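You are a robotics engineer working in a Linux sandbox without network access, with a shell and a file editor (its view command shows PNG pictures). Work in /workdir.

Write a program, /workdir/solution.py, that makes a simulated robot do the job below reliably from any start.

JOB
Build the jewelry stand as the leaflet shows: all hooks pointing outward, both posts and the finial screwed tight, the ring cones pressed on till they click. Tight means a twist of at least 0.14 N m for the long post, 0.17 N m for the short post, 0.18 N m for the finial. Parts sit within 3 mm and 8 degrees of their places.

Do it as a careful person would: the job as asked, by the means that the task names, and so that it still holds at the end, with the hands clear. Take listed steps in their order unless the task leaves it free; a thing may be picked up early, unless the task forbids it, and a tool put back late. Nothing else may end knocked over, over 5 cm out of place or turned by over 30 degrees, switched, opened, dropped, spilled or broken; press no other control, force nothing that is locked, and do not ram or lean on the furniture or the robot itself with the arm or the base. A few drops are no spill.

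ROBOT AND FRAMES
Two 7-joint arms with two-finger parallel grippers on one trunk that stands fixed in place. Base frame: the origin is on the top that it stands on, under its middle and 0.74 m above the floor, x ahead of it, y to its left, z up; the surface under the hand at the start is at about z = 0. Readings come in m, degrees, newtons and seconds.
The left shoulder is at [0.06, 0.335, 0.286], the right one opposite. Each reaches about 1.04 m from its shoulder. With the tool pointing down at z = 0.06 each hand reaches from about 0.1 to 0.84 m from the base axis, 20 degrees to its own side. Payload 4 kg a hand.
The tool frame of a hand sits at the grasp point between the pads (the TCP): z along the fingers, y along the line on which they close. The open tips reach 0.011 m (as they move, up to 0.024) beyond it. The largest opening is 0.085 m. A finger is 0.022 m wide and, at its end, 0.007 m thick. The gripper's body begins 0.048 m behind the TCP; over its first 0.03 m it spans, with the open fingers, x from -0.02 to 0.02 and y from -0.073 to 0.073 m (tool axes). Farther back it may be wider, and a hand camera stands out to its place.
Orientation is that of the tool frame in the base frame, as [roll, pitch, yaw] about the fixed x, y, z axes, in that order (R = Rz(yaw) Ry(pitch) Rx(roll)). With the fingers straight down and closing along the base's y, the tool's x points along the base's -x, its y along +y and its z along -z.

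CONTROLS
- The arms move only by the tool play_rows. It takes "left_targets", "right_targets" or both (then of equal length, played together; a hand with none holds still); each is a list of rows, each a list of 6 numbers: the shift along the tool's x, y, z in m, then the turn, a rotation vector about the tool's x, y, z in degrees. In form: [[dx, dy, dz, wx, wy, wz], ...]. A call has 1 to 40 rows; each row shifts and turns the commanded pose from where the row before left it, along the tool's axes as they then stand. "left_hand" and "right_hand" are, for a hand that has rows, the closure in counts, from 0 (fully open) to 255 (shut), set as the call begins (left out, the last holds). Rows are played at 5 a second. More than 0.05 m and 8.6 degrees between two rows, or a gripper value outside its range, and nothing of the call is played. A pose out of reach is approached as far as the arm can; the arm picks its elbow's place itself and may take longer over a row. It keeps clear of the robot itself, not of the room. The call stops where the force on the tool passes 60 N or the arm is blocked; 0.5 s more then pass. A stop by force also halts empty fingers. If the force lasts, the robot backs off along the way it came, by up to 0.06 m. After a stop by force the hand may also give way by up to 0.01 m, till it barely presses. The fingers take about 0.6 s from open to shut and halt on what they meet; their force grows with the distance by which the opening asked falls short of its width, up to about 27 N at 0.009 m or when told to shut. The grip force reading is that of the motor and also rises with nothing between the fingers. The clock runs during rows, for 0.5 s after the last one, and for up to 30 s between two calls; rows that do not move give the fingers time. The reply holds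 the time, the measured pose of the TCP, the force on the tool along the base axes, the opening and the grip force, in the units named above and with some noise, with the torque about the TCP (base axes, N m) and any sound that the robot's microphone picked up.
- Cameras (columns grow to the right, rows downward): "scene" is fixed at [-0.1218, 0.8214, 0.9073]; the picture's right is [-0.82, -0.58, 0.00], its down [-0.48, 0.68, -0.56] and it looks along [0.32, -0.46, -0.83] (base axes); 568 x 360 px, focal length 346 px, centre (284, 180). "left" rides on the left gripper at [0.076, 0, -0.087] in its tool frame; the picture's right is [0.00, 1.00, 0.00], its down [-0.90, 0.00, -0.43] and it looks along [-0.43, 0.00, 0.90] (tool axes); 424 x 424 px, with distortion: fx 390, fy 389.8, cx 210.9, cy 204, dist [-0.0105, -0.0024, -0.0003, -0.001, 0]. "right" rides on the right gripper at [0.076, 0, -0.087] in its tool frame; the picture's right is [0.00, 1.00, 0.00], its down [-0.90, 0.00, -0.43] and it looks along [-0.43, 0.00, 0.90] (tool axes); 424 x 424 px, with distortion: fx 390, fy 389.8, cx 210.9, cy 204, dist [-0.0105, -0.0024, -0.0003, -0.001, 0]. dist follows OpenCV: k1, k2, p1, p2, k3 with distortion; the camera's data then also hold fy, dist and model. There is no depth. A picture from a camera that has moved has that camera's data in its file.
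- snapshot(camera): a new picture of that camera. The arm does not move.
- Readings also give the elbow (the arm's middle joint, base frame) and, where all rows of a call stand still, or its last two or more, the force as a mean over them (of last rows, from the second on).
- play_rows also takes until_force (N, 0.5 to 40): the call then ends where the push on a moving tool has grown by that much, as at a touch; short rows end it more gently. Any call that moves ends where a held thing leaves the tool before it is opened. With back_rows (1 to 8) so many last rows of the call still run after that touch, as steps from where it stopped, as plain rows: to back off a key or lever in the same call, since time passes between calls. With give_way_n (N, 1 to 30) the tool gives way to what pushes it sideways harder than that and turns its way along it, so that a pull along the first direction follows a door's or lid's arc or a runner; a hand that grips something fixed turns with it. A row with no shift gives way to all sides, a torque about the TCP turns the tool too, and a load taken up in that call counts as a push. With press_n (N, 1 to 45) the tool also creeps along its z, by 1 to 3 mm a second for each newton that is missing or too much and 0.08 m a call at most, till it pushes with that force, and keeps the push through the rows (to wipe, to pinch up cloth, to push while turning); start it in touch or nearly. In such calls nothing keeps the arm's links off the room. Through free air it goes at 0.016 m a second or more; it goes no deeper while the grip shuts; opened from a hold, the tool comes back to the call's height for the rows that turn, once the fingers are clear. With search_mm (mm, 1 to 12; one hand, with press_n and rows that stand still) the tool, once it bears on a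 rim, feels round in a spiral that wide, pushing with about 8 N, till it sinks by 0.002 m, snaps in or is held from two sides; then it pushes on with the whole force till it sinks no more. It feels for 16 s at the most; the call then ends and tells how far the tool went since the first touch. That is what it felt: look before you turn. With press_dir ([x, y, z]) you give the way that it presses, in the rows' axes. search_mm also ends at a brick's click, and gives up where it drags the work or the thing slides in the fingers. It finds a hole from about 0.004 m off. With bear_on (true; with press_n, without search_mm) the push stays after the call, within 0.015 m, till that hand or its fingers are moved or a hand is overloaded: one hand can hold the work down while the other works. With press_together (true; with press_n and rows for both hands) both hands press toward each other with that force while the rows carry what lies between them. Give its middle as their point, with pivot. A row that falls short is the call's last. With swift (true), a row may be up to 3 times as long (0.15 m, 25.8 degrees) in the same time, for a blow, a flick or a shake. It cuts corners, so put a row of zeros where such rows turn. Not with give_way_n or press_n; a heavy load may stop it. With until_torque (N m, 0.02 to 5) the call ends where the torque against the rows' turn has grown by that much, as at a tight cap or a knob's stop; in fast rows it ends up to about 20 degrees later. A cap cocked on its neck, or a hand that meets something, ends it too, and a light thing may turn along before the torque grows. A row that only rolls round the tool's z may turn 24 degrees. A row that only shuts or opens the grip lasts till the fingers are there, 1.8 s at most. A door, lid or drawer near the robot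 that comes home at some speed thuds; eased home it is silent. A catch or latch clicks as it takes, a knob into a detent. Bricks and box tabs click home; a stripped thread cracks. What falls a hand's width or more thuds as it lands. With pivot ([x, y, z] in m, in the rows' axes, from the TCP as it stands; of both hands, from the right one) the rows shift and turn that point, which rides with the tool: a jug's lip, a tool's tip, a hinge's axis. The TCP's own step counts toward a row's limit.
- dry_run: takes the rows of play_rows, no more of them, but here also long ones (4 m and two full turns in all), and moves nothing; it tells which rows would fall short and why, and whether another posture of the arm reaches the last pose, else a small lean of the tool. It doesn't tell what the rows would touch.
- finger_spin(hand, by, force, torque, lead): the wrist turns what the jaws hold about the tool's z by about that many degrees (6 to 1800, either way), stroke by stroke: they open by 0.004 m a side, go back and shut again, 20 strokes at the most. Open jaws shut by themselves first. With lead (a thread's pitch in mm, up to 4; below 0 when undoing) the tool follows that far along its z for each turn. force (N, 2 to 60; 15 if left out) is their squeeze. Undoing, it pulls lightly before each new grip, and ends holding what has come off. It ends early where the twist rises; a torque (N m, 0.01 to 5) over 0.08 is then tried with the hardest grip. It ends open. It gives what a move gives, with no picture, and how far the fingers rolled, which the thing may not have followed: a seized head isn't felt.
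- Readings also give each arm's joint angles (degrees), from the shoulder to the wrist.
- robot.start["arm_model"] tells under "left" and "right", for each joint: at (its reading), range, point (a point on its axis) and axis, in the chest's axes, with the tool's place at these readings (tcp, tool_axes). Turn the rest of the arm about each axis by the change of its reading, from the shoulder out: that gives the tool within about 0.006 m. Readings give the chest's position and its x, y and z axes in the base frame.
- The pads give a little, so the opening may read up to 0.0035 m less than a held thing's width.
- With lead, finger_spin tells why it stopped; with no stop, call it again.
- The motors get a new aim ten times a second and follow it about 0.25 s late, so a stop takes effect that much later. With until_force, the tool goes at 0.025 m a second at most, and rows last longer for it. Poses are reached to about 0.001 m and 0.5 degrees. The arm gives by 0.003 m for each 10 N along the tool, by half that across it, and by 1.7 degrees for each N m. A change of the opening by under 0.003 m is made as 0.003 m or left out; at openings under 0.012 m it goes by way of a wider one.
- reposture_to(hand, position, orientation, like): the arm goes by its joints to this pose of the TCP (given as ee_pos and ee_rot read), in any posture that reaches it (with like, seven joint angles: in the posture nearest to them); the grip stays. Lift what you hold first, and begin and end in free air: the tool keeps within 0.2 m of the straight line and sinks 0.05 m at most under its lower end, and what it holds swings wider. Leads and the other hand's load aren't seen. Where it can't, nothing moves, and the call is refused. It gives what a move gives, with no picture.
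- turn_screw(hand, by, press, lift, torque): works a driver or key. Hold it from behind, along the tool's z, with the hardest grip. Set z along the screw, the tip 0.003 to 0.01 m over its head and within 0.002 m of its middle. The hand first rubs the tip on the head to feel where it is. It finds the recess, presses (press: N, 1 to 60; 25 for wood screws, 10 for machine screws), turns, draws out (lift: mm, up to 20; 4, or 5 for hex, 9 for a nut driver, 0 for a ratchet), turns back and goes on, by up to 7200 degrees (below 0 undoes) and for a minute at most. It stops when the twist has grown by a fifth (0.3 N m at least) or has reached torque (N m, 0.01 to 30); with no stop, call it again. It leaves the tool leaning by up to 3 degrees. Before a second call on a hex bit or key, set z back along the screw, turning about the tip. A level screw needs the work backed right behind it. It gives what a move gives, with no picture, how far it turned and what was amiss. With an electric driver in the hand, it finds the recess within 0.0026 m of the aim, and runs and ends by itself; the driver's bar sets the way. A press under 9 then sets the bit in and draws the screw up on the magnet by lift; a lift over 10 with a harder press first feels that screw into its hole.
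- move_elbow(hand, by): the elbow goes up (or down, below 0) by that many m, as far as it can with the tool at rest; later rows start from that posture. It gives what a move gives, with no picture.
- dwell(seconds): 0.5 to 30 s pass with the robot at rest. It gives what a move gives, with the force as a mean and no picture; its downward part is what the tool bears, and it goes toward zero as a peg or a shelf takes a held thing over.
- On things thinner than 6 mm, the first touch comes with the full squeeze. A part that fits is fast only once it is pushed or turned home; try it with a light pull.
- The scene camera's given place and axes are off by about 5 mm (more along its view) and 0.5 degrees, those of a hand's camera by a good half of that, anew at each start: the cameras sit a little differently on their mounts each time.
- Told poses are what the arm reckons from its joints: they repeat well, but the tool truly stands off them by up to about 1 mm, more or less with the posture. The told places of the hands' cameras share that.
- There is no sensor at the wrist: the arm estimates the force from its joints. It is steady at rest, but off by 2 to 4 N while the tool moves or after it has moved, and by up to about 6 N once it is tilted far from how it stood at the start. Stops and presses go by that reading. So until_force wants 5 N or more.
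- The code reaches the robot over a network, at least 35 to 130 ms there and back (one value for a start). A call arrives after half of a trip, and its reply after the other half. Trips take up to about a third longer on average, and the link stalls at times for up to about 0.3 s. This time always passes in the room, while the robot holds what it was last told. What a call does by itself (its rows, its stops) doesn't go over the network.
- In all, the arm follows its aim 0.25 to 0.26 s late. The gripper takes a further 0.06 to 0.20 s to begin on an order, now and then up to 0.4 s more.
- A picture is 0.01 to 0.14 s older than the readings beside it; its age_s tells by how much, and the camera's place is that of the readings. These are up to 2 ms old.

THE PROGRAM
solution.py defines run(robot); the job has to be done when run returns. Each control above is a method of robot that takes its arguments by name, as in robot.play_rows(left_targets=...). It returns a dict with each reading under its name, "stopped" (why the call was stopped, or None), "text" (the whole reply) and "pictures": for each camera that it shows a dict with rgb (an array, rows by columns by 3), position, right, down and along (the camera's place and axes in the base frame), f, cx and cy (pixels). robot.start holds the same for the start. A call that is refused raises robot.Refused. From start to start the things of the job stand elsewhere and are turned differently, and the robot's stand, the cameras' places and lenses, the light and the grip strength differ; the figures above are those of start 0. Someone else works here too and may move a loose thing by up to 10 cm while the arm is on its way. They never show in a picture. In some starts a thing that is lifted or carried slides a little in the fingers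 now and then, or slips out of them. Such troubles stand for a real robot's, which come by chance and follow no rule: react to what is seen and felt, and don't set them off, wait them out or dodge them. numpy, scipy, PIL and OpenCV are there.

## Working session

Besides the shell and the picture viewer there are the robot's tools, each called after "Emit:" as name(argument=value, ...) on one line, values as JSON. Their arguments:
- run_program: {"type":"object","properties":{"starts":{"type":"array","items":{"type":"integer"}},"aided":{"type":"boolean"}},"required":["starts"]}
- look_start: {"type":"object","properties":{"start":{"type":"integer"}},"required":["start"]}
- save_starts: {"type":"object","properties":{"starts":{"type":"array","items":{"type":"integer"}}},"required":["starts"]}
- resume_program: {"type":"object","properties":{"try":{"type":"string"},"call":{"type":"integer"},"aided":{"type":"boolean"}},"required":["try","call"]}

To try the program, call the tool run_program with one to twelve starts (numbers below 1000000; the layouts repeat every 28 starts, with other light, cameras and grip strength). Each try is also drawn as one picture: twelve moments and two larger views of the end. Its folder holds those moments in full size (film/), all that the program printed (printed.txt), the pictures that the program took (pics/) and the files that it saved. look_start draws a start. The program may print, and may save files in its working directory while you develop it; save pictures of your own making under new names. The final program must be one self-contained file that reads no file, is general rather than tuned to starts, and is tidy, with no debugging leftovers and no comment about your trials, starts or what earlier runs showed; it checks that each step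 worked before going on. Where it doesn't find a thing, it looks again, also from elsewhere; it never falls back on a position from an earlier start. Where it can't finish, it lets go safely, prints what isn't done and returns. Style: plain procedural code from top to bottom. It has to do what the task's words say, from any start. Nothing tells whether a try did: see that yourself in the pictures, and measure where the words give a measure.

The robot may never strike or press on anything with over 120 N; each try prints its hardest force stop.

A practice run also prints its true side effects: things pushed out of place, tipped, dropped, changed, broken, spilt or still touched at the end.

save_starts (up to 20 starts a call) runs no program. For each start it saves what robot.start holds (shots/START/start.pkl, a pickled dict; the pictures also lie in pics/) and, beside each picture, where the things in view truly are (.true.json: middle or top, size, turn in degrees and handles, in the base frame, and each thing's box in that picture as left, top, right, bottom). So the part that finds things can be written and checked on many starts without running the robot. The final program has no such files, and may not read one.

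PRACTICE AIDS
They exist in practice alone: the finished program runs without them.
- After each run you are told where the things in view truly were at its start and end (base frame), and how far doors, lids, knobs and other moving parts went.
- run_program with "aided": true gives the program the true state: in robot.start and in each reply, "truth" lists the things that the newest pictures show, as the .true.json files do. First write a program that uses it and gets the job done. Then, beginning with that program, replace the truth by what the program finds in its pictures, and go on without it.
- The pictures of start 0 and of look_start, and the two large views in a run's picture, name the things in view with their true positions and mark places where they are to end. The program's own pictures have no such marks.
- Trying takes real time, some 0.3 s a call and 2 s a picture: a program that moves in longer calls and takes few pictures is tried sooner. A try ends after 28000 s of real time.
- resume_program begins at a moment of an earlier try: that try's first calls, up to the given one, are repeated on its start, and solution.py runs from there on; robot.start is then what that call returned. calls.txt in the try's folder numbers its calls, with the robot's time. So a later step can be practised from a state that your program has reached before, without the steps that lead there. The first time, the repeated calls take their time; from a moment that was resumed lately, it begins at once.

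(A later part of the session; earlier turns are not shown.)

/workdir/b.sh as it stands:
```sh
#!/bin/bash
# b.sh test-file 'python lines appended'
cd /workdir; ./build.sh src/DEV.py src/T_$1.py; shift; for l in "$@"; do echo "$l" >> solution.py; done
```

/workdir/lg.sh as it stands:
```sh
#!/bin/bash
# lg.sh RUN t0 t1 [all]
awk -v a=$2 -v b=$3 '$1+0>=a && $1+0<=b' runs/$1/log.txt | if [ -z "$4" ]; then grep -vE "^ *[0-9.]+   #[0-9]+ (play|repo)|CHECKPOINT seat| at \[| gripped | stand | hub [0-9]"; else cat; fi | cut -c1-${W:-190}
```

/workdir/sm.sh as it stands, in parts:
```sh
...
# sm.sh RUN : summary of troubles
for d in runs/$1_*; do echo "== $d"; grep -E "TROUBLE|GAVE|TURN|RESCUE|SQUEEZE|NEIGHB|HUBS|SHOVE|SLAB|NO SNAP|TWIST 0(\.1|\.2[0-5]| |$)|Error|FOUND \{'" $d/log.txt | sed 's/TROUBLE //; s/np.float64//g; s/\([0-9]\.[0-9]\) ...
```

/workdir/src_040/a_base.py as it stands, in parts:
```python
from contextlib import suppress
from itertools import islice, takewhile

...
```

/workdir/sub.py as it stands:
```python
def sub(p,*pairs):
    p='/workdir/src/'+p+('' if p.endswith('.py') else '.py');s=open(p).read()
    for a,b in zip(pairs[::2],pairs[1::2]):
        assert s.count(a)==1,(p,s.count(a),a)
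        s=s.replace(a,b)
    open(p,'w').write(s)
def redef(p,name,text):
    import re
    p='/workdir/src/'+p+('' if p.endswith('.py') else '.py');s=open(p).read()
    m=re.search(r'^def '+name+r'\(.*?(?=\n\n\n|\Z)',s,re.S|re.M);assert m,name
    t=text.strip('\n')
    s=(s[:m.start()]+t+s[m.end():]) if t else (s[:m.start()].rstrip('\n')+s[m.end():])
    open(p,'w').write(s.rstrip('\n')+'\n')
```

```bash
cd /workdir && cat src/f_finding.py
```

```text
# ---------------------------------------------------------------- finding things

CERTAIN = 9


def middle_of(thing):
    return apply(thing["pose"], MIDDLE[thing["kind"]])


def is_upright(pose):
    return pose[2, 2] > 0.97


def loose(*kinds):
    return [thing for thing in state["things"] if not thing["fitted"] and thing is not state["held"]
            and (not kinds or thing["kind"] in kinds)]


def known(kind):
    return sum(thing["kind"] == kind for thing in state["things"])


def missing(kind):
    return known(kind) < COUNT[kind]


def fitted(*kinds):
    return [thing for thing in state["things"] if thing["fitted"] and (not kinds or thing["kind"] in kinds)]


def solids_of(things):
    return [solid for thing in things for solid in placed(FITTINGS if thing["kind"] == "slab" else SHAPE[thing["kind"]], thing["pose"])]


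def usable_pixels(view, covers):
    """The pixels that the fingers, what they hold and some other things leave free."""
    return view["free"] & ~cv2.dilate(silhouette(view, solids_of(covers + [state["held"]] * bool(state["held"]))), disc(5))


def best_overlays(view, evidence, pixel, rests, floor, scale):
    """Slides the outlines of some kinds and resting poses over the evidence round a pixel, and gives their poses, the best first."""
    small = cv2.resize(evidence, None, fx=scale, fy=scale, interpolation=cv2.INTER_AREA)
    rows, columns = np.nonzero(small > 0.1)
    spot, padded, overlays = back_project(view, pixel, floor + 0.01)[0], np.pad(small, 200), []
    for kind, rest in rests if len(rows) else ():
        period, tries = PERIOD[kind] if is_upright(rest) else 360, []
        for yaw in [0] if kind in ROUND and is_upright(rest) else range(0, period, 15 if period == 360 else 8):
            pose = shift(spot[0], spot[1], floor) @ turn("z", yaw) @ rest
            flats = [(project(view, solid) + 0.5) * scale - 0.5 for solid in placed(SHAPE[kind], pose)]
            low, high = np.floor(np.vstack(flats).min(0)).astype(int), np.ceil(np.vstack(flats).max(0)).astype(int)
            size = np.minimum(high - low + 1, 200)
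            corner = np.array([columns.min(), rows.min()]) - size * 2 // 3
            end = np.array([columns.max(), rows.max()]) + size * 2 // 3 + 2
            window = padded[corner[1] + 200:end[1] + 200, corner[0] + 200:end[0] + 200]
            template = paint([flat - low for flat in flats], size[::-1]).astype(np.float32)
            _, gain, _, at = cv2.minMaxLoc(cv2.matchTemplate(window, template, cv2.TM_CCORR))
            middle = apply(pose, MIDDLE[kind])
            moved = back_project(view, project(view, middle[None]) + (corner + at - low) / scale, middle[2])[0]
            tries.append((gain, kind, shift(*(moved - middle)) @ pose))
        overlays += sorted(tries, key=lambda overlay: -overlay[0])[:2]
    return [(kind, pose) for _, kind, pose in sorted(overlays, key=lambda overlay: -overlay[0])]


def fit_loose(kind, pose, play, *seen):
    """Fits a part to some views, each with its usable pixels: by colour, and metal also by sharp edges, as it mirrors what is round it."""
    pose, match, shown = fit([(view, COLOUR[kind], SHAPE[kind], free) for view, free in seen], pose, play)
    if COLOUR[kind] != "metal":
        return pose, match, shown
    crisp, sharpness, _ = fit([(view, "sharp", SHAPE[kind], free) for view, free in seen], pose, play, reaches=(5, 3, 2))
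    if kind == "short hook":
        return crisp, max(sharpness - 0.05, (match + sharpness) / 2), shown
    return pose, (match + sharpness) / 2, shown


def right_metal(view, kind, mask):
    """Whether some pixels have the colour of a part's metal: silver for short hooks, or else brass, unless it glares."""
    brass = (view["brass"] * mask).sum() / max(1, (view["metal"] * mask).sum())
    glare = (mask * (view["light"] > 1.9)).sum() > 0.2 * mask.sum()
    return COLOUR[kind] != "metal" or (brass < 0.5 if kind == "short hook" else brass > 0.25 or glare)


def judge(view, kind, pose, free, evidence):
    """Fits a resting part to a view and tells how well it explains what is there."""
    pose, match, shown = fit_loose(kind, pose, (6, 6, 0.2, 0.2, 0.2, 10), (view, free))
    mask = silhouette(view, placed(SHAPE[kind], pose))
    ring = cv2.dilate(mask, disc(8)) & ~mask & view["free"]
    ray = view["eye"][:3, 3] - pose[:3, 3]
    distance = np.linalg.norm(ray)
    end_on = kind in ROUND and kind != "dish" and abs(ray @ pose[:3, 2]) > 0.965 * distance
    match *= 1 if right_metal(view, kind, mask) else 0.4
    return {"kind": kind, "pose": pose, "fitted": False, "match": match, "shown": shown, "mask": mask,
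            "gain": (evidence * mask).sum(), "green": ((view["table"] + view["wood"]) * ring).sum() / max(1, ring.sum()),
            "trust": match * shown / (0.3 + distance) / (1 + end_on)}


def search(view, colour, free):
    """The parts of one colour that a view shows lying about. What only looks a little like one is noted in the view."""
    found, wanted = [], [kind for kind in SHAPE if COLOUR[kind] == colour and (kind == "slab" or len(fitted(kind)) < COUNT[kind])]
    left = (view[colour] > 0.4).astype(np.uint8) & free
    if colour != "marble":
        left &= cv2.dilate(bare_table(view), disc(30)) | view["slab"]
    count, labels = cv2.connectedComponents(cv2.dilate(left, disc(3)))
    for label in range(1, count):
        blob = left & (labels == label)
        while blob.any():
            pixel = np.argwhere(blob).mean(0)[::-1]
            spot = back_project(view, pixel, 0.01)[0]
            distance = np.linalg.norm(spot - view["eye"][:3, 3])
            area = blob.sum() * (1000 * distance / view["lens"][0, 0]) ** 2
            kinds = [kind for kind in wanted if area > LEAST_AREA[kind]]
            if not kinds or distance > 0.9 or inside(spot[None], state["edges"])[0] < 0:
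                break
            on_slab = colour != "marble" and (np.abs(apply(inverse(state["slab"]["pose"]), spot)[:2]) < [0.145, 0.065]).all()
            evidence = (np.where(left & ~cv2.dilate(blob, disc(2)), 0.3, view[colour]) - 0.3).astype(np.float32) * free
            evidence = np.where(cv2.dilate(blob, disc(4)), evidence, np.minimum(evidence, 0))
            scale = min(1, distance / 0.45) / (5 if colour == "marble" else 1)
            overlays = best_overlays(view, evidence, pixel, [(kind, rest) for kind in kinds for rest in RESTS[kind]], SLAB_TOP * on_slab, scale)
            judged = [judge(view, kind, pose, free, evidence) for kind, pose in overlays[:8]]
            best = max(judged, key=lambda thing: thing["gain"] * (0.3 + thing["match"]), default=None)
            if best is None or best["gain"] <= 0:
                break
            if best["match"] > 0.55 and best["shown"] > 0.45 and (on_slab or best["green"] > 0.3):
                found.append({key: best[key] for key in ("kind", "pose", "fitted", "match", "shown", "trust")})
            elif on_slab or best["green"] > 0.3:
                view["oddities"] += [(best["match"], kind, middle_of(best)) for kind in kinds if right_metal(view, kind, blob)]
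            blob &= ~cv2.dilate(best["mask"], disc(3))
            free = free & ~best["mask"]
    return found


def find_slab(views):
    """The slab's pose; its fittings tell which way round it lies."""
    best = (0.5, None)
    for view in views:
        for thing in search(view, "marble", view["free"]):
            for yaw in (0, 180):
                sights = [(view, "marble", SHAPE["slab"], view["free"]), (view, "brass", FITTINGS, view["free"])]
                pose = fit(sights, thing["pose"] @ turn("z", yaw), (6, 6, 0.2, 0.2, 0.2, 5))[0]
                _, match, shown = fit([(view, "sharp", FITTINGS, view["free"])], pose, (1, 1, 0.2, 0.2, 0.2, 0.5), reaches=(2,))
                best = max(best, (match * min(1, 0.4 + shown * thing["shown"]), pose), key=lambda option: option[0])
    return best[1]


def same_place(one, other):
    """Whether two findings are of the same part."""
    distance = np.linalg.norm(middle_of(one)[:2] - middle_of(other)[:2])
    if distance > 0.07 or COLOUR[one["kind"]] != COLOUR[other["kind"]]:
        return False
    first, second = [apply(thing["pose"], SKIN[thing["kind"]])[:, :2] for thing in (one, other)]
    return distance < 0.013 or any((cKDTree(a).query(b)[0] < 0.002).mean() > 0.4 for a, b in ((first, second), (second, first)))


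def update_things(view):
    """Brings the list of loose parts up to date with a view."""
    for thing in loose():
        pixels = project(view, apply(thing["pose"], SKIN[thing["kind"]]))
        empty = np.maximum(view["table"] + view["wood"], view["slab"] * (thing["kind"] != "short hook") * (1 - view[COLOUR[thing["kind"]]]))
        if pick_pixels(empty * view["free"], pixels).mean() > 0.7:
            forget(thing)
    free, found = usable_pixels(view, fitted()), []
    for colour in ("teal", "pink", "metal"):
        found += search(view, colour, free)
        free = free & ~cv2.dilate(silhouette(view, solids_of(found)), disc(2))
    for new in found:
        beside = [other["kind"] for other in found if other["kind"] != new["kind"] and same_place(other, new)]
        old = sorted([thing for thing in loose() if thing["kind"] not in beside and same_place(thing, new)], key=lambda thing: -thing["trust"])
        if not old:
            state["things"].append(new)
        elif new["trust"] > 0.85 * old[0]["trust"]:
            old[0].update(new)
            for thing in old[1:]:
                forget(thing)
    map_clutter(view)


def forget(thing):
    """Strikes a part off the list and notes its last place, to look there if it is missed; first of all if it has been in hand."""
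    state["things"] = [other for other in state["things"] if other is not thing]
    hints = state["hints"][thing["kind"]]
    hints.insert(0 if "grip" in thing else len(hints), middle_of(thing) * [1, 1, 0])
```

```bash
cd /workdir && python - <<'E'
from sub import *
sub('a_base','from contextlib import suppress\n','''"""Builds the jewelry stand.

The hand cameras survey the table. Each part is then picked up in the leaflet's order, stood up by way of the
table where need be, measured in the fingers, lowered into its seat, made fast, and checked by eye.
"""

from contextlib import suppress
''')
E
./b.sh a && python -c "import solution"
```

```text
2258 solution.py
```

Emit:
run_program(starts=[1139,1140,1141,1142,1143,1144,1145,1146,1147,1123,1127,1131], aided=true)

```text
start 1139: the program ran to its end; ended at 2338 s after 963 calls; force stops 0; side effects: none; picture: runs/041_start1139/film.png
truly, at the start (base frame, m): marble slab middle [0.24, 0.1, 0.016], turned -90.0 degrees; earring dish middle [0.302, 0.475, 0.013], turned 169.0 degrees; two-sided mirror middle [0.332, 0.339, 0.041], turned -94.0 degrees; six-way hub middle [0.407, 0.093, 0.013], turned -150.0 degrees; long hook middle [0.338, -0.111, 0.007], turned 54.0 degrees; long hook middle [0.424, -0.186, 0.007], turned 121.0 degrees; long hook middle [0.07, -0.22, 0.007], turned 45.0 degrees; long hook middle [0.123, -0.017, 0.007], turned -78.0 degrees; long hook middle [0.17, -0.232, 0.007], turned 2.0 degrees; long hook middle [0.345, -0.344, 0.007], turned 29.0 degrees; four-way hub middle [0.459, 0.344, 0.013], turned 144.0 degrees; short hook middle [0.009, 0.412, 0.007], turned -1.0 degrees; short hook middle [0.203, 0.304, 0.007], turned 118.0 degrees; short hook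 middle [0.155, 0.472, 0.007], turned 68.0 degrees; short hook middle [0.071, 0.234, 0.007], turned 33.0 degrees; ring cone middle [0.117, 0.071, 0.008], turned -128.0 degrees
truly, at the end (base frame, m): marble slab middle [0.24, 0.1, 0.016], turned -90.0 degrees; earring dish middle [0.212, 0.207, 0.031], turned 120.0 degrees; two-sided mirror middle [0.286, 0.2, 0.059], turned 90.0 degrees; six-way hub middle [0.24, 0.1, 0.101], turned -150.0 degrees; long hook middle [0.239, 0.166, 0.108], turned 90.0 degrees; long hook middle [0.183, 0.133, 0.108], turned 150.0 degrees; long hook middle [0.297, 0.133, 0.108], turned 30.0 degrees; long hook middle [0.298, 0.067, 0.106], turned -30.0 degrees; long hook middle [0.183, 0.066, 0.108], turned -150.0 degrees; long hook middle [0.24, 0.033, 0.106], turned -90.0 degrees; four-way hub middle [0.239, 0.1, 0.167], turned 94.0 degrees; short hook middle [0.184, 0.097, 0.174], turned -176.0 degrees; short hook middle [0.243, 0.044, 0.174], turned -87.0 degrees; short hook middle [0.235, 0.156, 0.174], turned 97.0 degrees; short hook middle [0.295, 0.105, 0.174], turned 6.0 degrees; ring cone middle [0.2, 0.01, 0.047], turned 86.0 degrees
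[] 2338 3143

start 1140: the program ran to its end; ended at 2025 s after 768 calls; force stops 0; side effects: none; picture: runs/041_start1140/film.png
truly, at the start (base frame, m): marble slab middle [0.299, -0.149, 0.016], turned -89.0 degrees; earring dish middle [0.408, 0.236, 0.013], turned 34.0 degrees; six-way hub middle [0.469, -0.398, 0.013], turned 67.0 degrees; long hook middle [0.373, -0.543, 0.007], turned -93.0 degrees; long hook middle [0.468, -0.517, 0.007], turned 15.0 degrees; long hook middle [0.365, -0.655, 0.007], turned -80.0 degrees; long hook middle [0.129, -0.414, 0.007], turned -143.0 degrees; long hook middle [0.274, -0.458, 0.007], turned -42.0 degrees; long hook middle [0.223, -0.608, 0.007], turned -22.0 degrees; four-way hub middle [0.475, 0.113, 0.013], turned 5.0 degrees; short hook middle [0.163, 0.339, 0.007], turned -150.0 degrees; short hook middle [0.103, -0.056, 0.007], turned -46.0 degrees; short hook middle [0.146, 0.081, 0.007], turned -46.0 degrees; short hook middle [0.224, 0.21, 0.008], turned -68.0 degrees; ring cone middle [0.09, -0.534, 0.008], turned 125.0 degrees; ring cone middle [0.231, -0.371, 0.008], turned 175.0 degrees
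truly, at the end (base frame, m): marble slab middle [0.3, -0.148, 0.016], turned -89.0 degrees; earring dish middle [0.27, -0.041, 0.031], turned 2.0 degrees; two-sided mirror middle [0.344, -0.047, 0.059], turned -89.0 degrees; six-way hub middle [0.299, -0.148, 0.101], turned -152.0 degrees; long hook middle [0.302, -0.081, 0.106], turned 88.0 degrees; long hook middle [0.357, -0.116, 0.108], turned 30.0 degrees; long hook middle [0.297, -0.215, 0.106], turned -92.0 degrees; long hook middle [0.243, -0.113, 0.108], turned 148.0 degrees; long hook middle [0.355, -0.182, 0.108], turned -32.0 degrees; long hook middle [0.24, -0.18, 0.106], turned -152.0 degrees; four-way hub middle [0.3, -0.148, 0.167], turned -89.0 degrees; short hook middle [0.299, -0.091, 0.174], turned 90.0 degrees; short hook middle [0.355, -0.147, 0.174], turned 1.0 degrees; short hook middle [0.3, -0.203, 0.174], turned -90.0 degrees; short hook middle [0.244, -0.148, 0.174], turned -179.0 degrees; ring cone middle [0.341, -0.238, 0.047], turned -97.0 degrees
[] 2025 2882

start 1141: the program ran to its end; ended at 2076 s after 789 calls; force stops 0; side effects: none; picture: runs/041_start1141/film.png
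truly, at the start (base frame, m): marble slab middle [0.214, -0.065, 0.016], turned 94.0 degrees; earring dish middle [0.498, 0.268, 0.013], turned 134.0 degrees; two-sided mirror middle [0.353, 0.101, 0.041], turned -78.0 degrees; six-way hub middle [0.551, -0.439, 0.013], turned -108.0 degrees; long hook middle [0.265, -0.262, 0.007], turned 11.0 degrees; long hook middle [0.203, -0.463, 0.007], turned -6.0 degrees; long hook middle [0.296, -0.56, 0.007], turned 97.0 degrees; long hook middle [0.244, -0.653, 0.007], turned 172.0 degrees; long hook middle [0.406, -0.476, 0.007], turned 120.0 degrees; long hook middle [0.165, -0.31, 0.007], turned -157.0 degrees; four-way hub middle [0.448, -0.071, 0.013], turned -49.0 degrees; short hook middle [0.402, 0.175, 0.007], turned 179.0 degrees; short hook middle [0.268, 0.414, 0.007], turned -96.0 degrees; short hook middle [0.478, 0.182, 0.007], turned 52.0 degrees; short hook middle [0.21, 0.288, 0.007], turned 11.0 degrees; ring cone middle [0.426, -0.376, 0.008], turned 141.0 degrees
truly, at the end (base frame, m): marble slab middle [0.214, -0.065, 0.016], turned 94.0 degrees; earring dish middle [0.248, -0.171, 0.031], turned 89.0 degrees; six-way hub middle [0.214, -0.065, 0.101], turned -25.0 degrees; long hook middle [0.274, -0.093, 0.108], turned -27.0 degrees; long hook middle [0.22, -0.131, 0.108], turned -85.0 degrees; four-way hub middle [0.215, -0.065, 0.167], turned -178.0 degrees; short hook middle [0.216, -0.121, 0.174], turned -90.0 degrees; short hook middle [0.213, -0.009, 0.174], turned 91.0 degrees; short hook middle [0.271, -0.063, 0.174], turned 2.0 degrees; short hook middle [0.159, -0.067, 0.174], turned -178.0 degrees; long post middle [0.214, -0.065, 0.072], turned -46.0 degrees
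[] 2076 2968

start 1142: the program ran to its end; ended at 2083 s after 763 calls; force stops 0; side effects: none; picture: runs/041_start1142/film.png
truly, at the start (base frame, m): marble slab middle [0.29, 0.05, 0.016], turned -90.0 degrees; earring dish middle [0.143, 0.268, 0.013], turned -103.0 degrees; two-sided mirror middle [0.367, 0.262, 0.041], turned -89.0 degrees; six-way hub middle [0.421, -0.154, 0.013], turned 90.0 degrees; long hook middle [0.088, -0.196, 0.007], turned 92.0 degrees; long hook middle [0.435, -0.363, 0.007], turned 154.0 degrees; long hook middle [0.283, -0.131, 0.014], turned 66.0 degrees; long hook middle [0.187, -0.199, 0.007], turned -143.0 degrees; long hook middle [0.223, -0.361, 0.007], turned 4.0 degrees; long hook middle [0.206, -0.437, 0.007], turned -31.0 degrees; four-way hub middle [0.523, 0.36, 0.013], turned -169.0 degrees; short hook middle [0.139, 0.444, 0.007], turned 77.0 degrees; short hook middle [0.415, 0.151, 0.007], turned -45.0 degrees; ring cone middle [0.152, 0.012, 0.008], turned -98.0 degrees; ring cone middle [0.142, -0.112, 0.008], turned -13.0 degrees; ring cone middle [0.388, -0.26, 0.008], turned -126.0 degrees
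truly, at the end (base frame, m): marble slab middle [0.291, 0.05, 0.016], turned -90.0 degrees; earring dish middle [0.263, 0.158, 0.031], turned -172.0 degrees; two-sided mirror middle [0.337, 0.15, 0.059], turned -90.0 degrees; six-way hub middle [0.291, 0.05, 0.101], turned 150.0 degrees; long hook middle [0.234, 0.083, 0.108], turned 150.0 degrees; long hook middle [0.292, 0.116, 0.108], turned 89.0 degrees; four-way hub middle [0.291, 0.05, 0.167], turned -179.0 degrees; short hook middle [0.29, 0.106, 0.174], turned 93.0 degrees; finial middle [0.291, 0.05, 0.199], turned 92.0 degrees
[] 2083 3011

start 1143: the program ran to its end; ended at 3483 s after 1459 calls; force stops 0; side effects: jt long4 on the floor; picture: runs/041_start1143/film.png
truly, at the start (base frame, m): marble slab middle [0.254, 0.061, 0.016], turned 90.0 degrees; earring dish middle [0.438, 0.144, 0.013], turned -113.0 degrees; two-sided mirror middle [0.383, 0.24, 0.041], turned -84.0 degrees; six-way hub middle [0.508, -0.289, 0.013], turned -7.0 degrees; long hook middle [0.371, -0.505, 0.007], turned 124.0 degrees; long hook middle [0.434, 0.05, 0.007], turned -56.0 degrees; long hook middle [0.045, -0.164, 0.007], turned -156.0 degrees; long hook middle [0.401, -0.266, 0.007], turned 133.0 degrees; long hook middle [0.265, -0.14, 0.007], turned 99.0 degrees; four-way hub middle [0.553, 0.321, 0.013], turned 121.0 degrees; short hook middle [0.348, 0.352, 0.007], turned -89.0 degrees; short hook middle [0.186, 0.282, 0.007], turned 170.0 degrees; short hook middle [0.216, 0.399, 0.007], turned -44.0 degrees; ring cone middle [0.373, -0.065, 0.008], turned -115.0 degrees; ring cone middle [0.369, -0.375, 0.008], turned 94.0 degrees; ring cone middle [0.257, -0.294, 0.008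], turned -91.0 degrees
truly, at the end (base frame, m): marble slab middle [0.254, 0.061, 0.016], turned 90.0 degrees; earring dish middle [0.282, -0.047, 0.031], turned -139.0 degrees; two-sided mirror middle [0.208, -0.039, 0.059], turned -90.0 degrees; six-way hub middle [0.254, 0.061, 0.101], turned 33.0 degrees; long hook middle [0.313, 0.031, 0.108], turned -28.0 degrees; long hook middle [0.196, 0.09, 0.108], turned 153.0 degrees; long hook middle [0.198, 0.026, 0.108], turned -149.0 degrees; long hook middle [0.258, -0.005, 0.108], turned -87.0 degrees; long hook middle [0.251, 0.127, 0.108], turned 94.0 degrees; four-way hub middle [0.553, 0.321, 0.013], turned 121.0 degrees; short hook middle [0.348, 0.352, 0.007], turned -89.0 degrees; short hook middle [0.276, 0.556, 0.007], turned -124.0 degrees; short hook middle [0.186, 0.282, 0.007], turned 170.0 degrees; short hook middle [0.216, 0.399, 0.007], turned -44.0 degrees; ring cone middle [0.254, 0.186, 0.047], turned 6.0 degrees; ring cone middle [0.294, 0.151, 0.047], turned 41.0 degrees
['long hook'] 3483 3753

start 1144: the program ran to its end; ended at 1889 s after 722 calls; force stops 0; side effects: none; picture: runs/041_start1144/film.png
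truly, at the start (base frame, m): marble slab middle [0.29, -0.35, 0.016], turned -90.0 degrees; earring dish middle [0.45, 0.056, 0.013], turned 162.0 degrees; two-sided mirror middle [0.369, -0.134, 0.041], turned -109.0 degrees; six-way hub middle [0.448, -0.662, 0.013], turned 72.0 degrees; long hook middle [0.28, -0.596, 0.005], turned -64.0 degrees; long hook middle [0.265, -0.704, 0.007], turned -65.0 degrees; long hook middle [0.091, -0.781, 0.007], turned -151.0 degrees; long hook middle [0.082, -0.491, 0.007], turned 168.0 degrees; long hook middle [0.381, -0.792, 0.007], turned -123.0 degrees; long hook middle [0.035, -0.653, 0.007], turned 174.0 degrees; four-way hub middle [0.08, -0.154, 0.013], turned -26.0 degrees; short hook middle [0.364, -0.05, 0.007], turned 23.0 degrees; short hook middle [0.103, -0.055, 0.007], turned 178.0 degrees; ring cone middle [0.421, -0.261, 0.008], turned 38.0 degrees; ring cone middle [0.165, -0.411, 0.008], turned 107.0 degrees; ring cone middle [0.132, -0.65, 0.008], turned 89.0 degrees
truly, at the end (base frame, m): marble slab middle [0.29, -0.348, 0.016], turned 59.0 degrees; earring dish middle [0.257, -0.455, 0.031], turned -80.0 degrees; two-sided mirror middle [0.196, -0.408, 0.059], turned 59.0 degrees; six-way hub middle [0.29, -0.347, 0.101], turned 120.0 degrees; long hook middle [0.223, -0.347, 0.106], turned 180.0 degrees; long hook middle [0.256, -0.405, 0.106], turned -120.0 degrees; long hook middle [0.356, -0.348, 0.108], turned -2.0 degrees; long hook middle [0.323, -0.29, 0.108], turned 60.0 degrees; long hook middle [0.322, -0.405, 0.108], turned -62.0 degrees; long hook middle [0.258, -0.289, 0.108], turned 117.0 degrees; four-way hub middle [0.29, -0.348, 0.167], turned -126.0 degrees; short hook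 middle [0.257, -0.393, 0.174], turned -126.0 degrees; short hook middle [0.336, -0.381, 0.174], turned -36.0 degrees; short hook middle [0.323, -0.303, 0.174], turned 56.0 degrees; short hook middle [0.031, -0.178, 0.007], turned 113.0 degrees; ring cone middle [0.302, -0.25, 0.047], turned 24.0 degrees
While leaving: there is nowhere to put the short hook.
While leaving: there is nowhere to put the short hook.
While leaving: there is nowhere to put the short hook.
['short hook'] 1889 2673

start 1145: the program ran to its end; ended at 2020 s after 749 calls; force stops 0; side effects: none; picture: runs/041_start1145/film.png
truly, at the start (base frame, m): marble slab middle [0.279, -0.053, 0.016], turned -91.0 degrees; earring dish middle [0.17, 0.155, 0.013], turned 50.0 degrees; two-sided mirror middle [0.285, 0.155, 0.041], turned -72.0 degrees; six-way hub middle [0.461, -0.277, 0.013], turned -75.0 degrees; long hook middle [0.493, -0.039, 0.007], turned -106.0 degrees; long hook middle [0.14, -0.46, 0.007], turned 51.0 degrees; long hook middle [0.449, -0.589, 0.007], turned 122.0 degrees; long hook middle [0.111, -0.45, 0.007], turned -150.0 degrees; long hook middle [0.272, -0.337, 0.007], turned 97.0 degrees; long hook middle [0.392, -0.385, 0.007], turned 40.0 degrees; four-way hub middle [0.453, 0.331, 0.013], turned 12.0 degrees; short hook middle [0.466, 0.041, 0.007], turned -17.0 degrees; short hook middle [0.193, 0.255, 0.007], turned -150.0 degrees; ring cone middle [0.141, -0.3, 0.008], turned 155.0 degrees; ring cone middle [0.227, -0.433, 0.008], turned -64.0 degrees; ring cone middle [0.487, -0.408, 0.008], turned 174.0 degrees
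truly, at the end (base frame, m): marble slab middle [0.277, -0.053, 0.016], turned -91.0 degrees; earring dish middle [0.251, 0.055, 0.031], turned -2.0 degrees; short hook middle [0.333, -0.052, 0.174], turned 1.0 degrees; ring cone middle [0.274, -0.178, 0.047], turned -33.0 degrees; ring cone middle [0.315, -0.144, 0.047], turned 31.0 degrees; finial middle [0.277, -0.053, 0.199], turned -79.0 degrees
[] 2020 2945

start 1146: the program ran to its end; ended at 5290 s after 2290 calls; force stops 0; side effects: jt short0 on the floor; picture: runs/041_start1146/film.png
truly, at the start (base frame, m): marble slab middle [0.248, -0.248, 0.016], turned -94.0 degrees; earring dish middle [0.451, 0.101, 0.013], turned 2.0 degrees; two-sided mirror middle [0.323, -0.037, 0.041], turned -104.0 degrees; six-way hub middle [0.452, -0.44, 0.013], turned -86.0 degrees; long hook middle [0.19, -0.752, 0.007], turned -97.0 degrees; long hook middle [0.471, -0.634, 0.007], turned -57.0 degrees; long hook middle [0.474, -0.544, 0.007], turned -132.0 degrees; long hook middle [0.209, -0.46, 0.007], turned -132.0 degrees; long hook middle [0.352, -0.577, 0.007], turned 79.0 degrees; long hook middle [0.095, -0.614, 0.007], turned 162.0 degrees; four-way hub middle [0.45, -0.027, 0.013], turned -82.0 degrees; short hook middle [0.378, 0.299, 0.007], turned -153.0 degrees; short hook middle [0.247, -0.028, 0.007], turned -176.0 degrees; ring cone middle [0.267, -0.741, 0.008], turned -45.0 degrees; ring cone middle [0.411, -0.765, 0.008], turned -89.0 degrees; ring cone middle [0.59, -0.506, 0.008], turned -48.0 degrees
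truly, at the end (base frame, m): marble slab middle [0.248, -0.248, 0.016], turned -94.0 degrees; earring dish middle [0.229, -0.138, 0.031], turned -33.0 degrees; two-sided mirror middle [0.301, -0.151, 0.059], turned -94.0 degrees; six-way hub middle [0.248, -0.248, 0.101], turned -33.0 degrees; long hook middle [0.307, -0.218, 0.106], turned 27.0 degrees; long hook middle [0.303, -0.284, 0.108], turned -33.0 degrees; long hook middle [0.188, -0.276, 0.108], turned -157.0 degrees; long hook middle [0.194, -0.21, 0.108], turned 144.0 degrees; long hook middle [0.244, -0.314, 0.106], turned -94.0 degrees; four-way hub middle [0.248, -0.248, 0.167], turned -95.0 degrees; short hook middle [0.243, -0.303, 0.174], turned -94.0 degrees; short hook middle [0.303, -0.253, 0.174], turned -6.0 degrees; short hook middle [0.254, -0.192, 0.174], turned 81.0 degrees; ring cone middle [0.239, -0.372, 0.047], turned 92.0 degrees; ring cone middle [0.281, -0.34, 0.047], turned -4.0 degrees; ring cone middle [0.202, -0.335, 0.047], turned -45.0 degrees
['short hook'] 5290 5195

start 1147: the program ran to its end; ended at 1974 s after 716 calls; force stops 0; side effects: none; picture: runs/041_start1147/film.png
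truly, at the start (base frame, m): marble slab middle [0.29, -0.05, 0.016], turned -90.0 degrees; earring dish middle [0.136, 0.181, 0.013], turned -124.0 degrees; two-sided mirror middle [0.326, 0.167, 0.041], turned -105.0 degrees; six-way hub middle [0.534, -0.445, 0.013], turned -19.0 degrees; long hook middle [0.39, -0.323, 0.007], turned 0.0 degrees; long hook middle [0.383, -0.457, 0.007], turned 118.0 degrees; long hook middle [0.563, -0.323, 0.007], turned -81.0 degrees; long hook middle [0.432, -0.576, 0.007], turned -171.0 degrees; long hook middle [0.197, -0.335, 0.007], turned 20.0 degrees; long hook middle [0.172, -0.467, 0.007], turned 14.0 degrees; four-way hub middle [0.447, 0.223, 0.013], turned -90.0 degrees; short hook middle [0.347, 0.394, 0.007], turned 56.0 degrees; short hook middle [0.558, 0.314, 0.007], turned -33.0 degrees; short hook middle [0.477, 0.327, 0.007], turned 175.0 degrees; short hook middle [0.458, 0.026, 0.007], turned -23.0 degrees; ring cone middle [0.491, -0.149, 0.008], turned -63.0 degrees
truly, at the end (base frame, m): marble slab middle [0.289, -0.05, 0.016], turned -90.0 degrees; earring dish middle [0.261, 0.058, 0.031], turned -134.0 degrees; two-sided mirror middle [0.335, 0.051, 0.059], turned -90.0 degrees; six-way hub middle [0.29, -0.049, 0.101], turned 30.0 degrees; long hook middle [0.232, -0.017, 0.108], turned 151.0 degrees; long hook middle [0.289, 0.017, 0.106], turned 92.0 degrees; long hook middle [0.29, -0.116, 0.106], turned -90.0 degrees; long hook middle [0.347, -0.082, 0.108], turned -29.0 degrees; long hook middle [0.233, -0.083, 0.108], turned -149.0 degrees; long hook middle [0.347, -0.016, 0.108], turned 31.0 degrees; four-way hub middle [0.289, -0.049, 0.167], turned -90.0 degrees; short hook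 middle [0.234, -0.048, 0.174], turned 179.0 degrees; short hook middle [0.29, 0.007, 0.174], turned 91.0 degrees; short hook middle [0.345, -0.05, 0.174], turned 0.0 degrees; short hook middle [0.289, -0.105, 0.174], turned -90.0 degrees; ring cone middle [0.33, -0.14, 0.047], turned -54.0 degrees
[] 1974 2768

start 1123: the program ran to its end; ended at 1962 s after 716 calls; force stops 0; side effects: none; picture: runs/041_start1123/film.png
truly, at the start (base frame, m): marble slab middle [0.356, 0.068, 0.016], turned 4.0 degrees; earring dish middle [0.281, 0.195, 0.013], turned -92.0 degrees; two-sided mirror middle [0.362, 0.272, 0.041], turned -105.0 degrees; six-way hub middle [0.463, -0.167, 0.013], turned -87.0 degrees; long hook middle [0.494, -0.311, 0.007], turned 73.0 degrees; long hook middle [0.234, -0.397, 0.007], turned -74.0 degrees; long hook middle [0.553, -0.224, 0.007], turned 1.0 degrees; long hook middle [0.353, -0.316, 0.007], turned 2.0 degrees; long hook middle [0.108, -0.073, 0.007], turned 103.0 degrees; long hook middle [0.361, -0.237, 0.009], turned -49.0 degrees; four-way hub middle [0.543, 0.358, 0.013], turned -173.0 degrees; short hook middle [0.143, 0.03, 0.007], turned -130.0 degrees; short hook middle [0.39, 0.421, 0.007], turned -161.0 degrees; ring cone middle [0.176, -0.301, 0.008], turned -121.0 degrees; ring cone middle [0.452, -0.064, 0.008], turned -75.0 degrees; long post middle [0.336, -0.116, 0.054], turned -58.0 degrees
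truly, at the end (base frame, m): marble slab middle [0.356, 0.068, 0.016], turned 4.0 degrees; earring dish middle [0.25, 0.034, 0.031], turned -89.0 degrees; two-sided mirror middle [0.253, 0.107, 0.059], turned -176.0 degrees; six-way hub middle [0.356, 0.068, 0.101], turned 3.0 degrees; long hook middle [0.29, 0.064, 0.108], turned -177.0 degrees; long hook middle [0.392, 0.013, 0.108], turned -57.0 degrees; long hook middle [0.386, 0.128, 0.106], turned 63.0 degrees; long hook middle [0.326, 0.008, 0.106], turned -117.0 degrees; long hook middle [0.319, 0.124, 0.106], turned 123.0 degrees; long hook middle [0.422, 0.071, 0.106], turned 2.0 degrees; four-way hub middle [0.356, 0.068, 0.167], turned -178.0 degrees; short hook middle [0.411, 0.071, 0.174], turned 3.0 degrees; short hook middle [0.3, 0.066, 0.174], turned -178.0 degrees; short hook middle [0.354, 0.124, 0.174], turned 92.0 degrees; short hook middle [0.357, 0.012, 0.174], turned -89.0 degrees; ring cone middle [0.443, 0.113, 0.047], turned -169.0 degrees
[] 1962 2844

start 1127: the program ran to its end; ended at 1900 s after 685 calls; force stops 0; side effects: none; picture: runs/041_start1127/film.png
truly, at the start (base frame, m): marble slab middle [0.24, 0.1, 0.016], turned -90.0 degrees; earring dish middle [0.067, 0.477, 0.013], turned -144.0 degrees; two-sided mirror middle [0.428, 0.22, 0.041], turned -71.0 degrees; six-way hub middle [0.457, -0.257, 0.013], turned 73.0 degrees; long hook middle [0.178, -0.362, 0.007], turned -100.0 degrees; long hook middle [0.189, -0.445, 0.007], turned -157.0 degrees; long hook middle [0.351, -0.306, 0.007], turned -100.0 degrees; long hook middle [0.512, -0.153, 0.007], turned -54.0 degrees; long hook middle [0.115, -0.109, 0.007], turned -178.0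 degrees; long hook middle [0.368, -0.378, 0.007], turned -73.0 degrees; four-way hub middle [0.508, 0.469, 0.013], turned -72.0 degrees; short hook middle [0.347, 0.365, 0.007], turned -146.0 degrees; short hook middle [0.182, 0.31, 0.007], turned 134.0 degrees; short hook middle [0.263, 0.3, 0.007], turned -69.0 degrees; ring cone middle [0.369, -0.089, 0.008], turned -30.0 degrees; long post middle [0.348, 0.04, 0.054], turned -74.0 degrees
truly, at the end (base frame, m): marble slab middle [0.24, 0.1, 0.016], turned -90.0 degrees; earring dish middle [0.212, 0.208, 0.031], turned 27.0 degrees; two-sided mirror middle [0.286, 0.201, 0.059], turned -90.0 degrees; six-way hub middle [0.24, 0.1, 0.101], turned 92.0 degrees; long hook middle [0.297, 0.135, 0.106], turned 32.0 degrees; long hook middle [0.184, 0.065, 0.108], turned -150.0 degrees; long hook middle [0.182, 0.131, 0.108], turned 151.0 degrees; long hook middle [0.242, 0.034, 0.108], turned -89.0 degrees; long hook middle [0.238, 0.166, 0.106], turned 92.0 degrees; long hook middle [0.297, 0.068, 0.108], turned -30.0 degrees; four-way hub middle [0.241, 0.1, 0.167], turned 179.0 degrees; short hook middle [0.24, 0.044, 0.174], turned -90.0 degrees; short hook middle [0.185, 0.1, 0.174], turned -180.0 degrees; short hook middle [0.296, 0.1, 0.174], turned 0.0 degrees; short hook middle [0.241, 0.156, 0.174], turned 89.0 degrees; ring cone middle [0.2, 0.01, 0.047], turned -70.0 degrees
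[] 1900 2779

start 1131: the program ran to its end; ended at 1906 s after 701 calls; force stops 0; side effects: none; picture: runs/041_start1131/film.png
truly, at the start (base frame, m): marble slab middle [0.31, -0.055, 0.016], turned -90.0 degrees; earring dish middle [0.147, 0.089, 0.013], turned 34.0 degrees; two-sided mirror middle [0.284, 0.17, 0.041], turned -97.0 degrees; six-way hub middle [0.457, -0.293, 0.013], turned -93.0 degrees; long hook middle [0.126, -0.188, 0.007], turned -55.0 degrees; long hook middle [0.508, -0.519, 0.007], turned 175.0 degrees; long hook middle [0.193, -0.164, 0.007], turned 100.0 degrees; long hook middle [0.487, -0.198, 0.007], turned 177.0 degrees; long hook middle [0.504, -0.406, 0.007], turned 89.0 degrees; four-way hub middle [0.464, -0.026, 0.013], turned -174.0 degrees; short hook middle [0.352, 0.313, 0.007], turned 15.0 degrees; short hook middle [0.366, 0.445, 0.007], turned 14.0 degrees; short hook middle [0.433, 0.312, 0.007], turned -121.0 degrees; short hook middle [0.568, 0.169, 0.007], turned 132.0 degrees; ring cone middle [0.488, -0.119, 0.008], turned -123.0 degrees; ring cone middle [0.372, -0.297, 0.008], turned 88.0 degrees
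truly, at the end (base frame, m): marble slab middle [0.31, -0.055, 0.016], turned -90.0 degrees; earring dish middle [0.281, 0.053, 0.031], turned -15.0 degrees; two-sided mirror middle [0.355, 0.045, 0.059], turned -90.0 degrees; six-way hub middle [0.31, -0.055, 0.101], turned -89.0 degrees; long hook middle [0.253, -0.089, 0.108], turned -149.0 degrees; long hook middle [0.311, -0.121, 0.108], turned -88.0 degrees; long hook middle [0.253, -0.023, 0.108], turned 151.0 degrees; long hook middle [0.368, -0.088, 0.106], turned -29.0 degrees; long hook middle [0.367, -0.021, 0.108], turned 31.0 degrees; long hook middle [0.309, 0.011, 0.108], turned 91.0 degrees; four-way hub middle [0.309, -0.055, 0.167], turned 180.0 degrees; short hook middle [0.365, -0.055, 0.174], turned 0.0 degrees; short hook middle [0.309, -0.111, 0.174], turned -92.0 degrees; short hook middle [0.31, 0.001, 0.174], turned 90.0 degrees; short hook middle [0.253, -0.055, 0.174], turned -178.0 degrees; ring cone middle [0.35, -0.145, 0.047], turned -39.0 degrees
[] 1906 2728
```

```bash
cd /workdir && for s in 1143 1144 1146; do echo "== $s"; grep -E "TROUBLE|GAVE|TURN|RESCUE|SQUEEZE|NEIGHB|SHOVE|SLAB|NO SNAP|TWIST|Error|DROP" runs/041_start$s/log.txt | sed 's/TROUBLE //' | cut -c1-250 | awk '{k=$2 $3 $4 $5 $6 $7; if(k!=p)print; p=k}' | head -22; done
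```

```text
== 1143
  640.2 TWIST 0.26
  942.4   #413 DROP reposture_to ['left_ee_pos: [0.0525, 0.1109, 0.4308]', 'left_gripper_width: 0.0853', 'right_ee_pos: [0.3272, -0.5545, 0.5095]', 'right_gripper_width: 0.0239', 'heard: thud, thud']
  942.4 the long hook slipped out of the fingers
  948.2 there was no way to fit a long hook
 1185.9 a long hook was missing
 1985.6 the long hook does not look as expected
 2169.4 a long hook was missing
 2337.3 there was no way to fit a long hook
 2498.3 a long hook was missing
 2711.0 there was no way to fit a long hook
 2920.2 a long hook was missing
 2982.7 there was no way to fit a long hook
 3044.9 a long hook was missing
 3088.2 there was no way to fit a long hook
 3144.1 a long hook was missing
 3201.1 there was no way to fit a long hook
 3265.6 a long hook was missing
 3287.0 there was no way to fit a long hook
 3346.9 a long hook was missing
 3346.9 RESCUE long hook [0.3797 0.1947 0.0206] inf 88.2667
 3367.2 the long hook is not where it was
 3377.3 there was no way to fit a long hook
== 1144
  108.8 RESCUE cone [ 0.1636 -0.4099  0.0087] 557.7665 7.5353
  140.9 RESCUE short post [ 0.4103 -0.3417  0.0125] 364.6863 17.2332
  175.1 RESCUE finial [ 0.1645 -0.341   0.0133] inf 109.5145
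  721.8 TWIST 0
  725.8 the long post does not catch its thread
  826.2 TWIST 0.26
  829.1 the stand does not look as expected
  834.7 SLAB [-0.0019  0.004   0.0002] [ 0.0044 31.8205]
 1221.2 TURN 12.7845
 1443.0 TWIST 0.26
 1842.8 a short hook was missing
 1863.1 the short hook sits badly in the fingers
 1863.1 there is nowhere to put the short hook
 1863.1 GAVE UP no way was found to fit the short hook
== 1146
  162.2 RESCUE finial [ 0.3817 -0.2121  0.0133] 362.8285 17.5409
  472.2 the cone does not look as expected
  753.7 TWIST 0.26
  777.6 the six-way hub sits badly in the fingers
 1072.6 the long hook is not where it was
 1097.2 the long hook was not gripped well
 1127.3   #462 DROP reposture_to ['left_ee_pos: [0.4089, 0.3301, 0.5094]', 'left_gripper_width: 0.085', 'right_ee_pos: [0.2984, -0.6326, 0.119]', 'right_gripper_width: 0.085']
 1127.3 the long hook slipped out of the fingers
 1182.8 TURN 13.7244
 1399.1 TWIST 0.26
 1460.9 the left arm finds no clear way
 1695.0 the short hook was not gripped well
 1724.1   #675 DROP reposture_to ['left_ee_pos: [0.4097, 0.3299, 0.5093]', 'left_gripper_width: 0.0846', 'right_ee_pos: [0.4622, 0.4127, 0.1993]', 'right_gripper_width: 0.085']
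 1724.1 the short hook slipped out of the fingers
 1850.9 there is no place to look from
 2025.1 a short hook was missing
 2378.7 the right arm finds no clear way
 2565.2 a short hook was missing
 3881.7 the right arm finds no clear way
 4082.8 a short hook was missing
 4204.4 the short hook does not look as expected
 4381.8 the right arm finds no clear way
```

```bash
cd /workdir && W=260 ./lg.sh 041_start1144 560 830 all | grep -vE "CHECKPOINT|REFUSED" | sed 's/the twist at the wrist rose to the torque asked for/TW/' | cut -c1-230 | tail -62
```

```text
  573.2   #271 play_r r {'hand': 255} [0.46, -0.46, 0.0699] F [1.9, -0.5, 1.6] w 0.0253  
  573.2 gripped 0.0253 0.0248 [ 0.0005 -0.0005 -0.0006]
  575.0   #272 play_r r  [0.4601, -0.4603, 0.1306] F [0.2, -0.7, -2.0] w 0.025  
  577.2   #273 repost r  [0.2905, -0.3486, 0.1478] F [1.9, -1.0, -1.1] w 0.025 2.0 
  577.2   #274 picture 55 right
  577.2 stand 0.8966 [-0.0003 -0.0002  0.0001] -0.0167
  577.2 grip long post 0.9734 [-0.0009 -0.0001 -0.0003] 0.9316
  578.6   #275 play_r r  [0.2911, -0.3502, 0.1133] F [0.1, -0.6, 0.7] w 0.025  
  580.0   #276 play_r r {'uforce': 8} [0.2904, -0.3499, 0.1035] F [1.2, -0.2, -0.9] w 0.025  
  582.8   #277 play_r r {'uforce': 7} [0.2903, -0.3499, 0.0927] F [0.4, 0.4, 1.3] w 0.025  ['stopped in row 11 (right hand): FORCE; ']
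  582.8 at [-0.0004 -0.0002  0.0053]
  582.8 at [-0.0004 -0.0002  0.0053]
  582.8 at [-0.0004 -0.0002  0.0053]
  582.8 at [-0.0004 -0.0002  0.0053]
  647.8   #278 finger r {'by': 1100, 'torque': 0.1, 'lead': 1.25} [0.2904, -0.3496, 0.0899] F [0.2, 0.2, -0.6] w 0.0381  ['fingers rolled: 639.0', 'strokes: 8']
  715.3   #279 finger r {'by': 1100, 'torque': 0.1, 'lead': 1.25} [0.2903, -0.3496, 0.0841] F [1.0, 0.2, -0.1] w 0.0576  ['fingers rolled: 291.0', 'strokes: 8']
  716.5   #280 finger r {'by': 1100, 'torque': 0.1, 'lead': 1.25} [0.2903, -0.3496, 0.0841] F [1.1, 0.0, 0.1] w 0.025  ['fingers rolled: 0.0', 'strokes: 0', 'stopped: the wrist has no room to roll']
  717.4   #281 finger r {'by': 1100, 'torque': 0.1, 'lead': 1.25} [0.2903, -0.3496, 0.0841] F [1.1, -0.1, 0.0] w 0.025  ['fingers rolled: 0.0', 'strokes: 0', 'stopped: the wrist has no room to roll']
  718.3   #282 finger r {'by': 1100, 'torque': 0.1, 'lead': 1.25} [0.2903, -0.3496, 0.0841] F [1.0, -0.1, 0.0] w 0.025  ['fingers rolled: 0.0', 'strokes: 0', 'stopped: the wrist has no room to roll']
  719.1   #283 finger r {'by': 1100, 'torque': 0.1, 'lead': 1.25} [0.2903, -0.3496, 0.0841] F [1.0, 0.0, 0.0] w 0.025  ['fingers rolled: 0.0', 'strokes: 0', 'stopped: the wrist has no room to roll']
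  720.0   #284 finger r {'by': 1100, 'torque': 0.1, 'lead': 1.25} [0.2903, -0.3496, 0.0841] F [1.2, 0.0, 0.1] w 0.025  ['fingers rolled: 0.0', 'strokes: 0', 'stopped: the wrist has no room to roll']
  720.9   #285 finger r {'by': 1100, 'torque': 0.1, 'lead': 1.25} [0.2903, -0.3496, 0.0841] F [1.1, 0.2, 0.1] w 0.025  ['fingers rolled: 0.0', 'strokes: 0', 'stopped: the wrist has no room to roll']
  721.8   #286 finger r {'by': 1100, 'torque': 0.1, 'lead': 1.25} [0.2903, -0.3496, 0.0841] F [1.2, 0.1, 0.1] w 0.025  ['fingers rolled: 0.0', 'strokes: 0', 'stopped: the wrist has no room to roll']
  721.8 TWIST 0
  722.8   #287 play_r r {'hand': 149} [0.2903, -0.3496, 0.084] F [1.0, 0.2, -0.1] w 0.0355  
  724.6   #288 play_r r  [0.2902, -0.3504, 0.1444] F [0.0, -0.6, -0.5] w 0.0355  
  725.8   #289 play_r r {'hand': 0} [0.2901, -0.3504, 0.1442] F [0.0, -0.7, -0.5] w 0.0851  
  725.8   #290 picture 56 right
  725.8 stand 0.7359 [0.0017 0.0003 0.0002] -0.051
  725.8 sits long post 0.9107 stuck 0.8929 [0.0006 0.0001 0.0007] 1.049
  725.8 TROUBLE the long post does not catch its thread
  725.8 PLAN long post [('r', [18], 0, 82, [0.29, -0.35]), ('r', [18], 0, 82, [0.29, -0.35])]
  732.8   #291 repost r  [0.2789, -0.3402, 0.2023] F [-2.1, 0.0, -0.2] w 0.0851 2.0 
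  735.7   #292 repost r  [0.2829, -0.3427, 0.2008] F [-1.4, -0.1, -0.7] w 0.0851 2.0 
  738.6   #293 repost r  [0.2877, -0.346, 0.1993] F [-1.7, -0.8, -0.1] w 0.0851 0.0 
  741.4   #294 repost r  [0.2912, -0.3493, 0.1475] F [0.3, -0.2, 0.6] w 0.0851 5.0 
  741.4   #295 picture 57 right
  741.4 spot long post 0.7969 1.0 [ 0.2886 -0.3495  0.0179]
  744.0   #296 play_r r {'hand': 151} [0.2885, -0.3495, 0.1172] F [0.6, -0.6, 0.0] w 0.0346  
  746.1   #297 play_r r {'uforce': 10} [0.2894, -0.3492, 0.0874] F [0.1, -0.2, 1.2] w 0.0346  
  747.1   #298 play_r r {'hand': 255} [0.2893, -0.3494, 0.0876] F [0.2, -1.0, 1.5] w 0.025  
  747.1 gripped 0.025 0.0248 [ 0.0004 -0.0001 -0.0003]
  748.9   #299 play_r r  [0.2887, -0.3491, 0.1474] F [1.1, -1.0, -24.5] w 0.025  
  749.8   #300 repost r  [0.2911, -0.3488, 0.1479] F [-0.3, -1.1, -23.3] w 0.025 1.0 
  749.8   #301 picture 58 right
  749.8 stand 0.3778 [-0.0012 -0.0008  0.    ] 0.3563
  749.8 grip long post 0.9206 [-0.001   0.     -0.0009] 0.764
  751.3   #302 play_r r  [0.2921, -0.3505, 0.1124] F [1.0, -1.7, -21.9] w 0.025  
  752.6   #303 play_r r {'uforce': 8} [0.2923, -0.3501, 0.1023] F [0.4, -1.2, -23.1] w 0.025  
  755.2   #304 play_r r {'uforce': 7} [0.2901, -0.35, 0.0885] F [0.6, -0.5, -22.5] w 0.025  
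  755.2 at [-0.0016 -0.0001  0.002 ]
  755.2 at [-0.0016 -0.0001  0.002 ]
  755.2 at [-0.0016 -0.0001  0.002 ]
  755.2 at [-0.0016 -0.0001  0.002 ]
  814.0   #305 finger r {'by': 1100, 'torque': 0.1, 'lead': 1.25} [0.2903, -0.3473, 0.093] F [0.0, -0.3, 0.4] w 0.0381  ['fingers rolled: 685.0', 'strokes: 6', 'stopped: TW']
  826.2   #306 finger r {'by': 60, 'torque': 0.26} [0.2903, -0.3471, 0.0929] F [0.6, -0.8, 0.7] w 0.0381  ['fingers rolled: 17.0', 'strokes: 2', 'stopped: TW']
  826.2 TWIST 0.26
  828.0   #307 play_r r  [0.29, -0.3469, 0.1534] F [-0.4, -1.2, -1.4] w 0.0381  
  829.1   #308 play_r r {'hand': 0} [0.2901, -0.3471, 0.1532] F [-0.5, -1.3, -1.3] w 0.0851  
  829.1   #309 picture 59 right
  829.1 stand 0.1285 [ 0.0002  0.0027 -0.    ] -0.3586
  829.1 TROUBLE the stand does not look as expected
```

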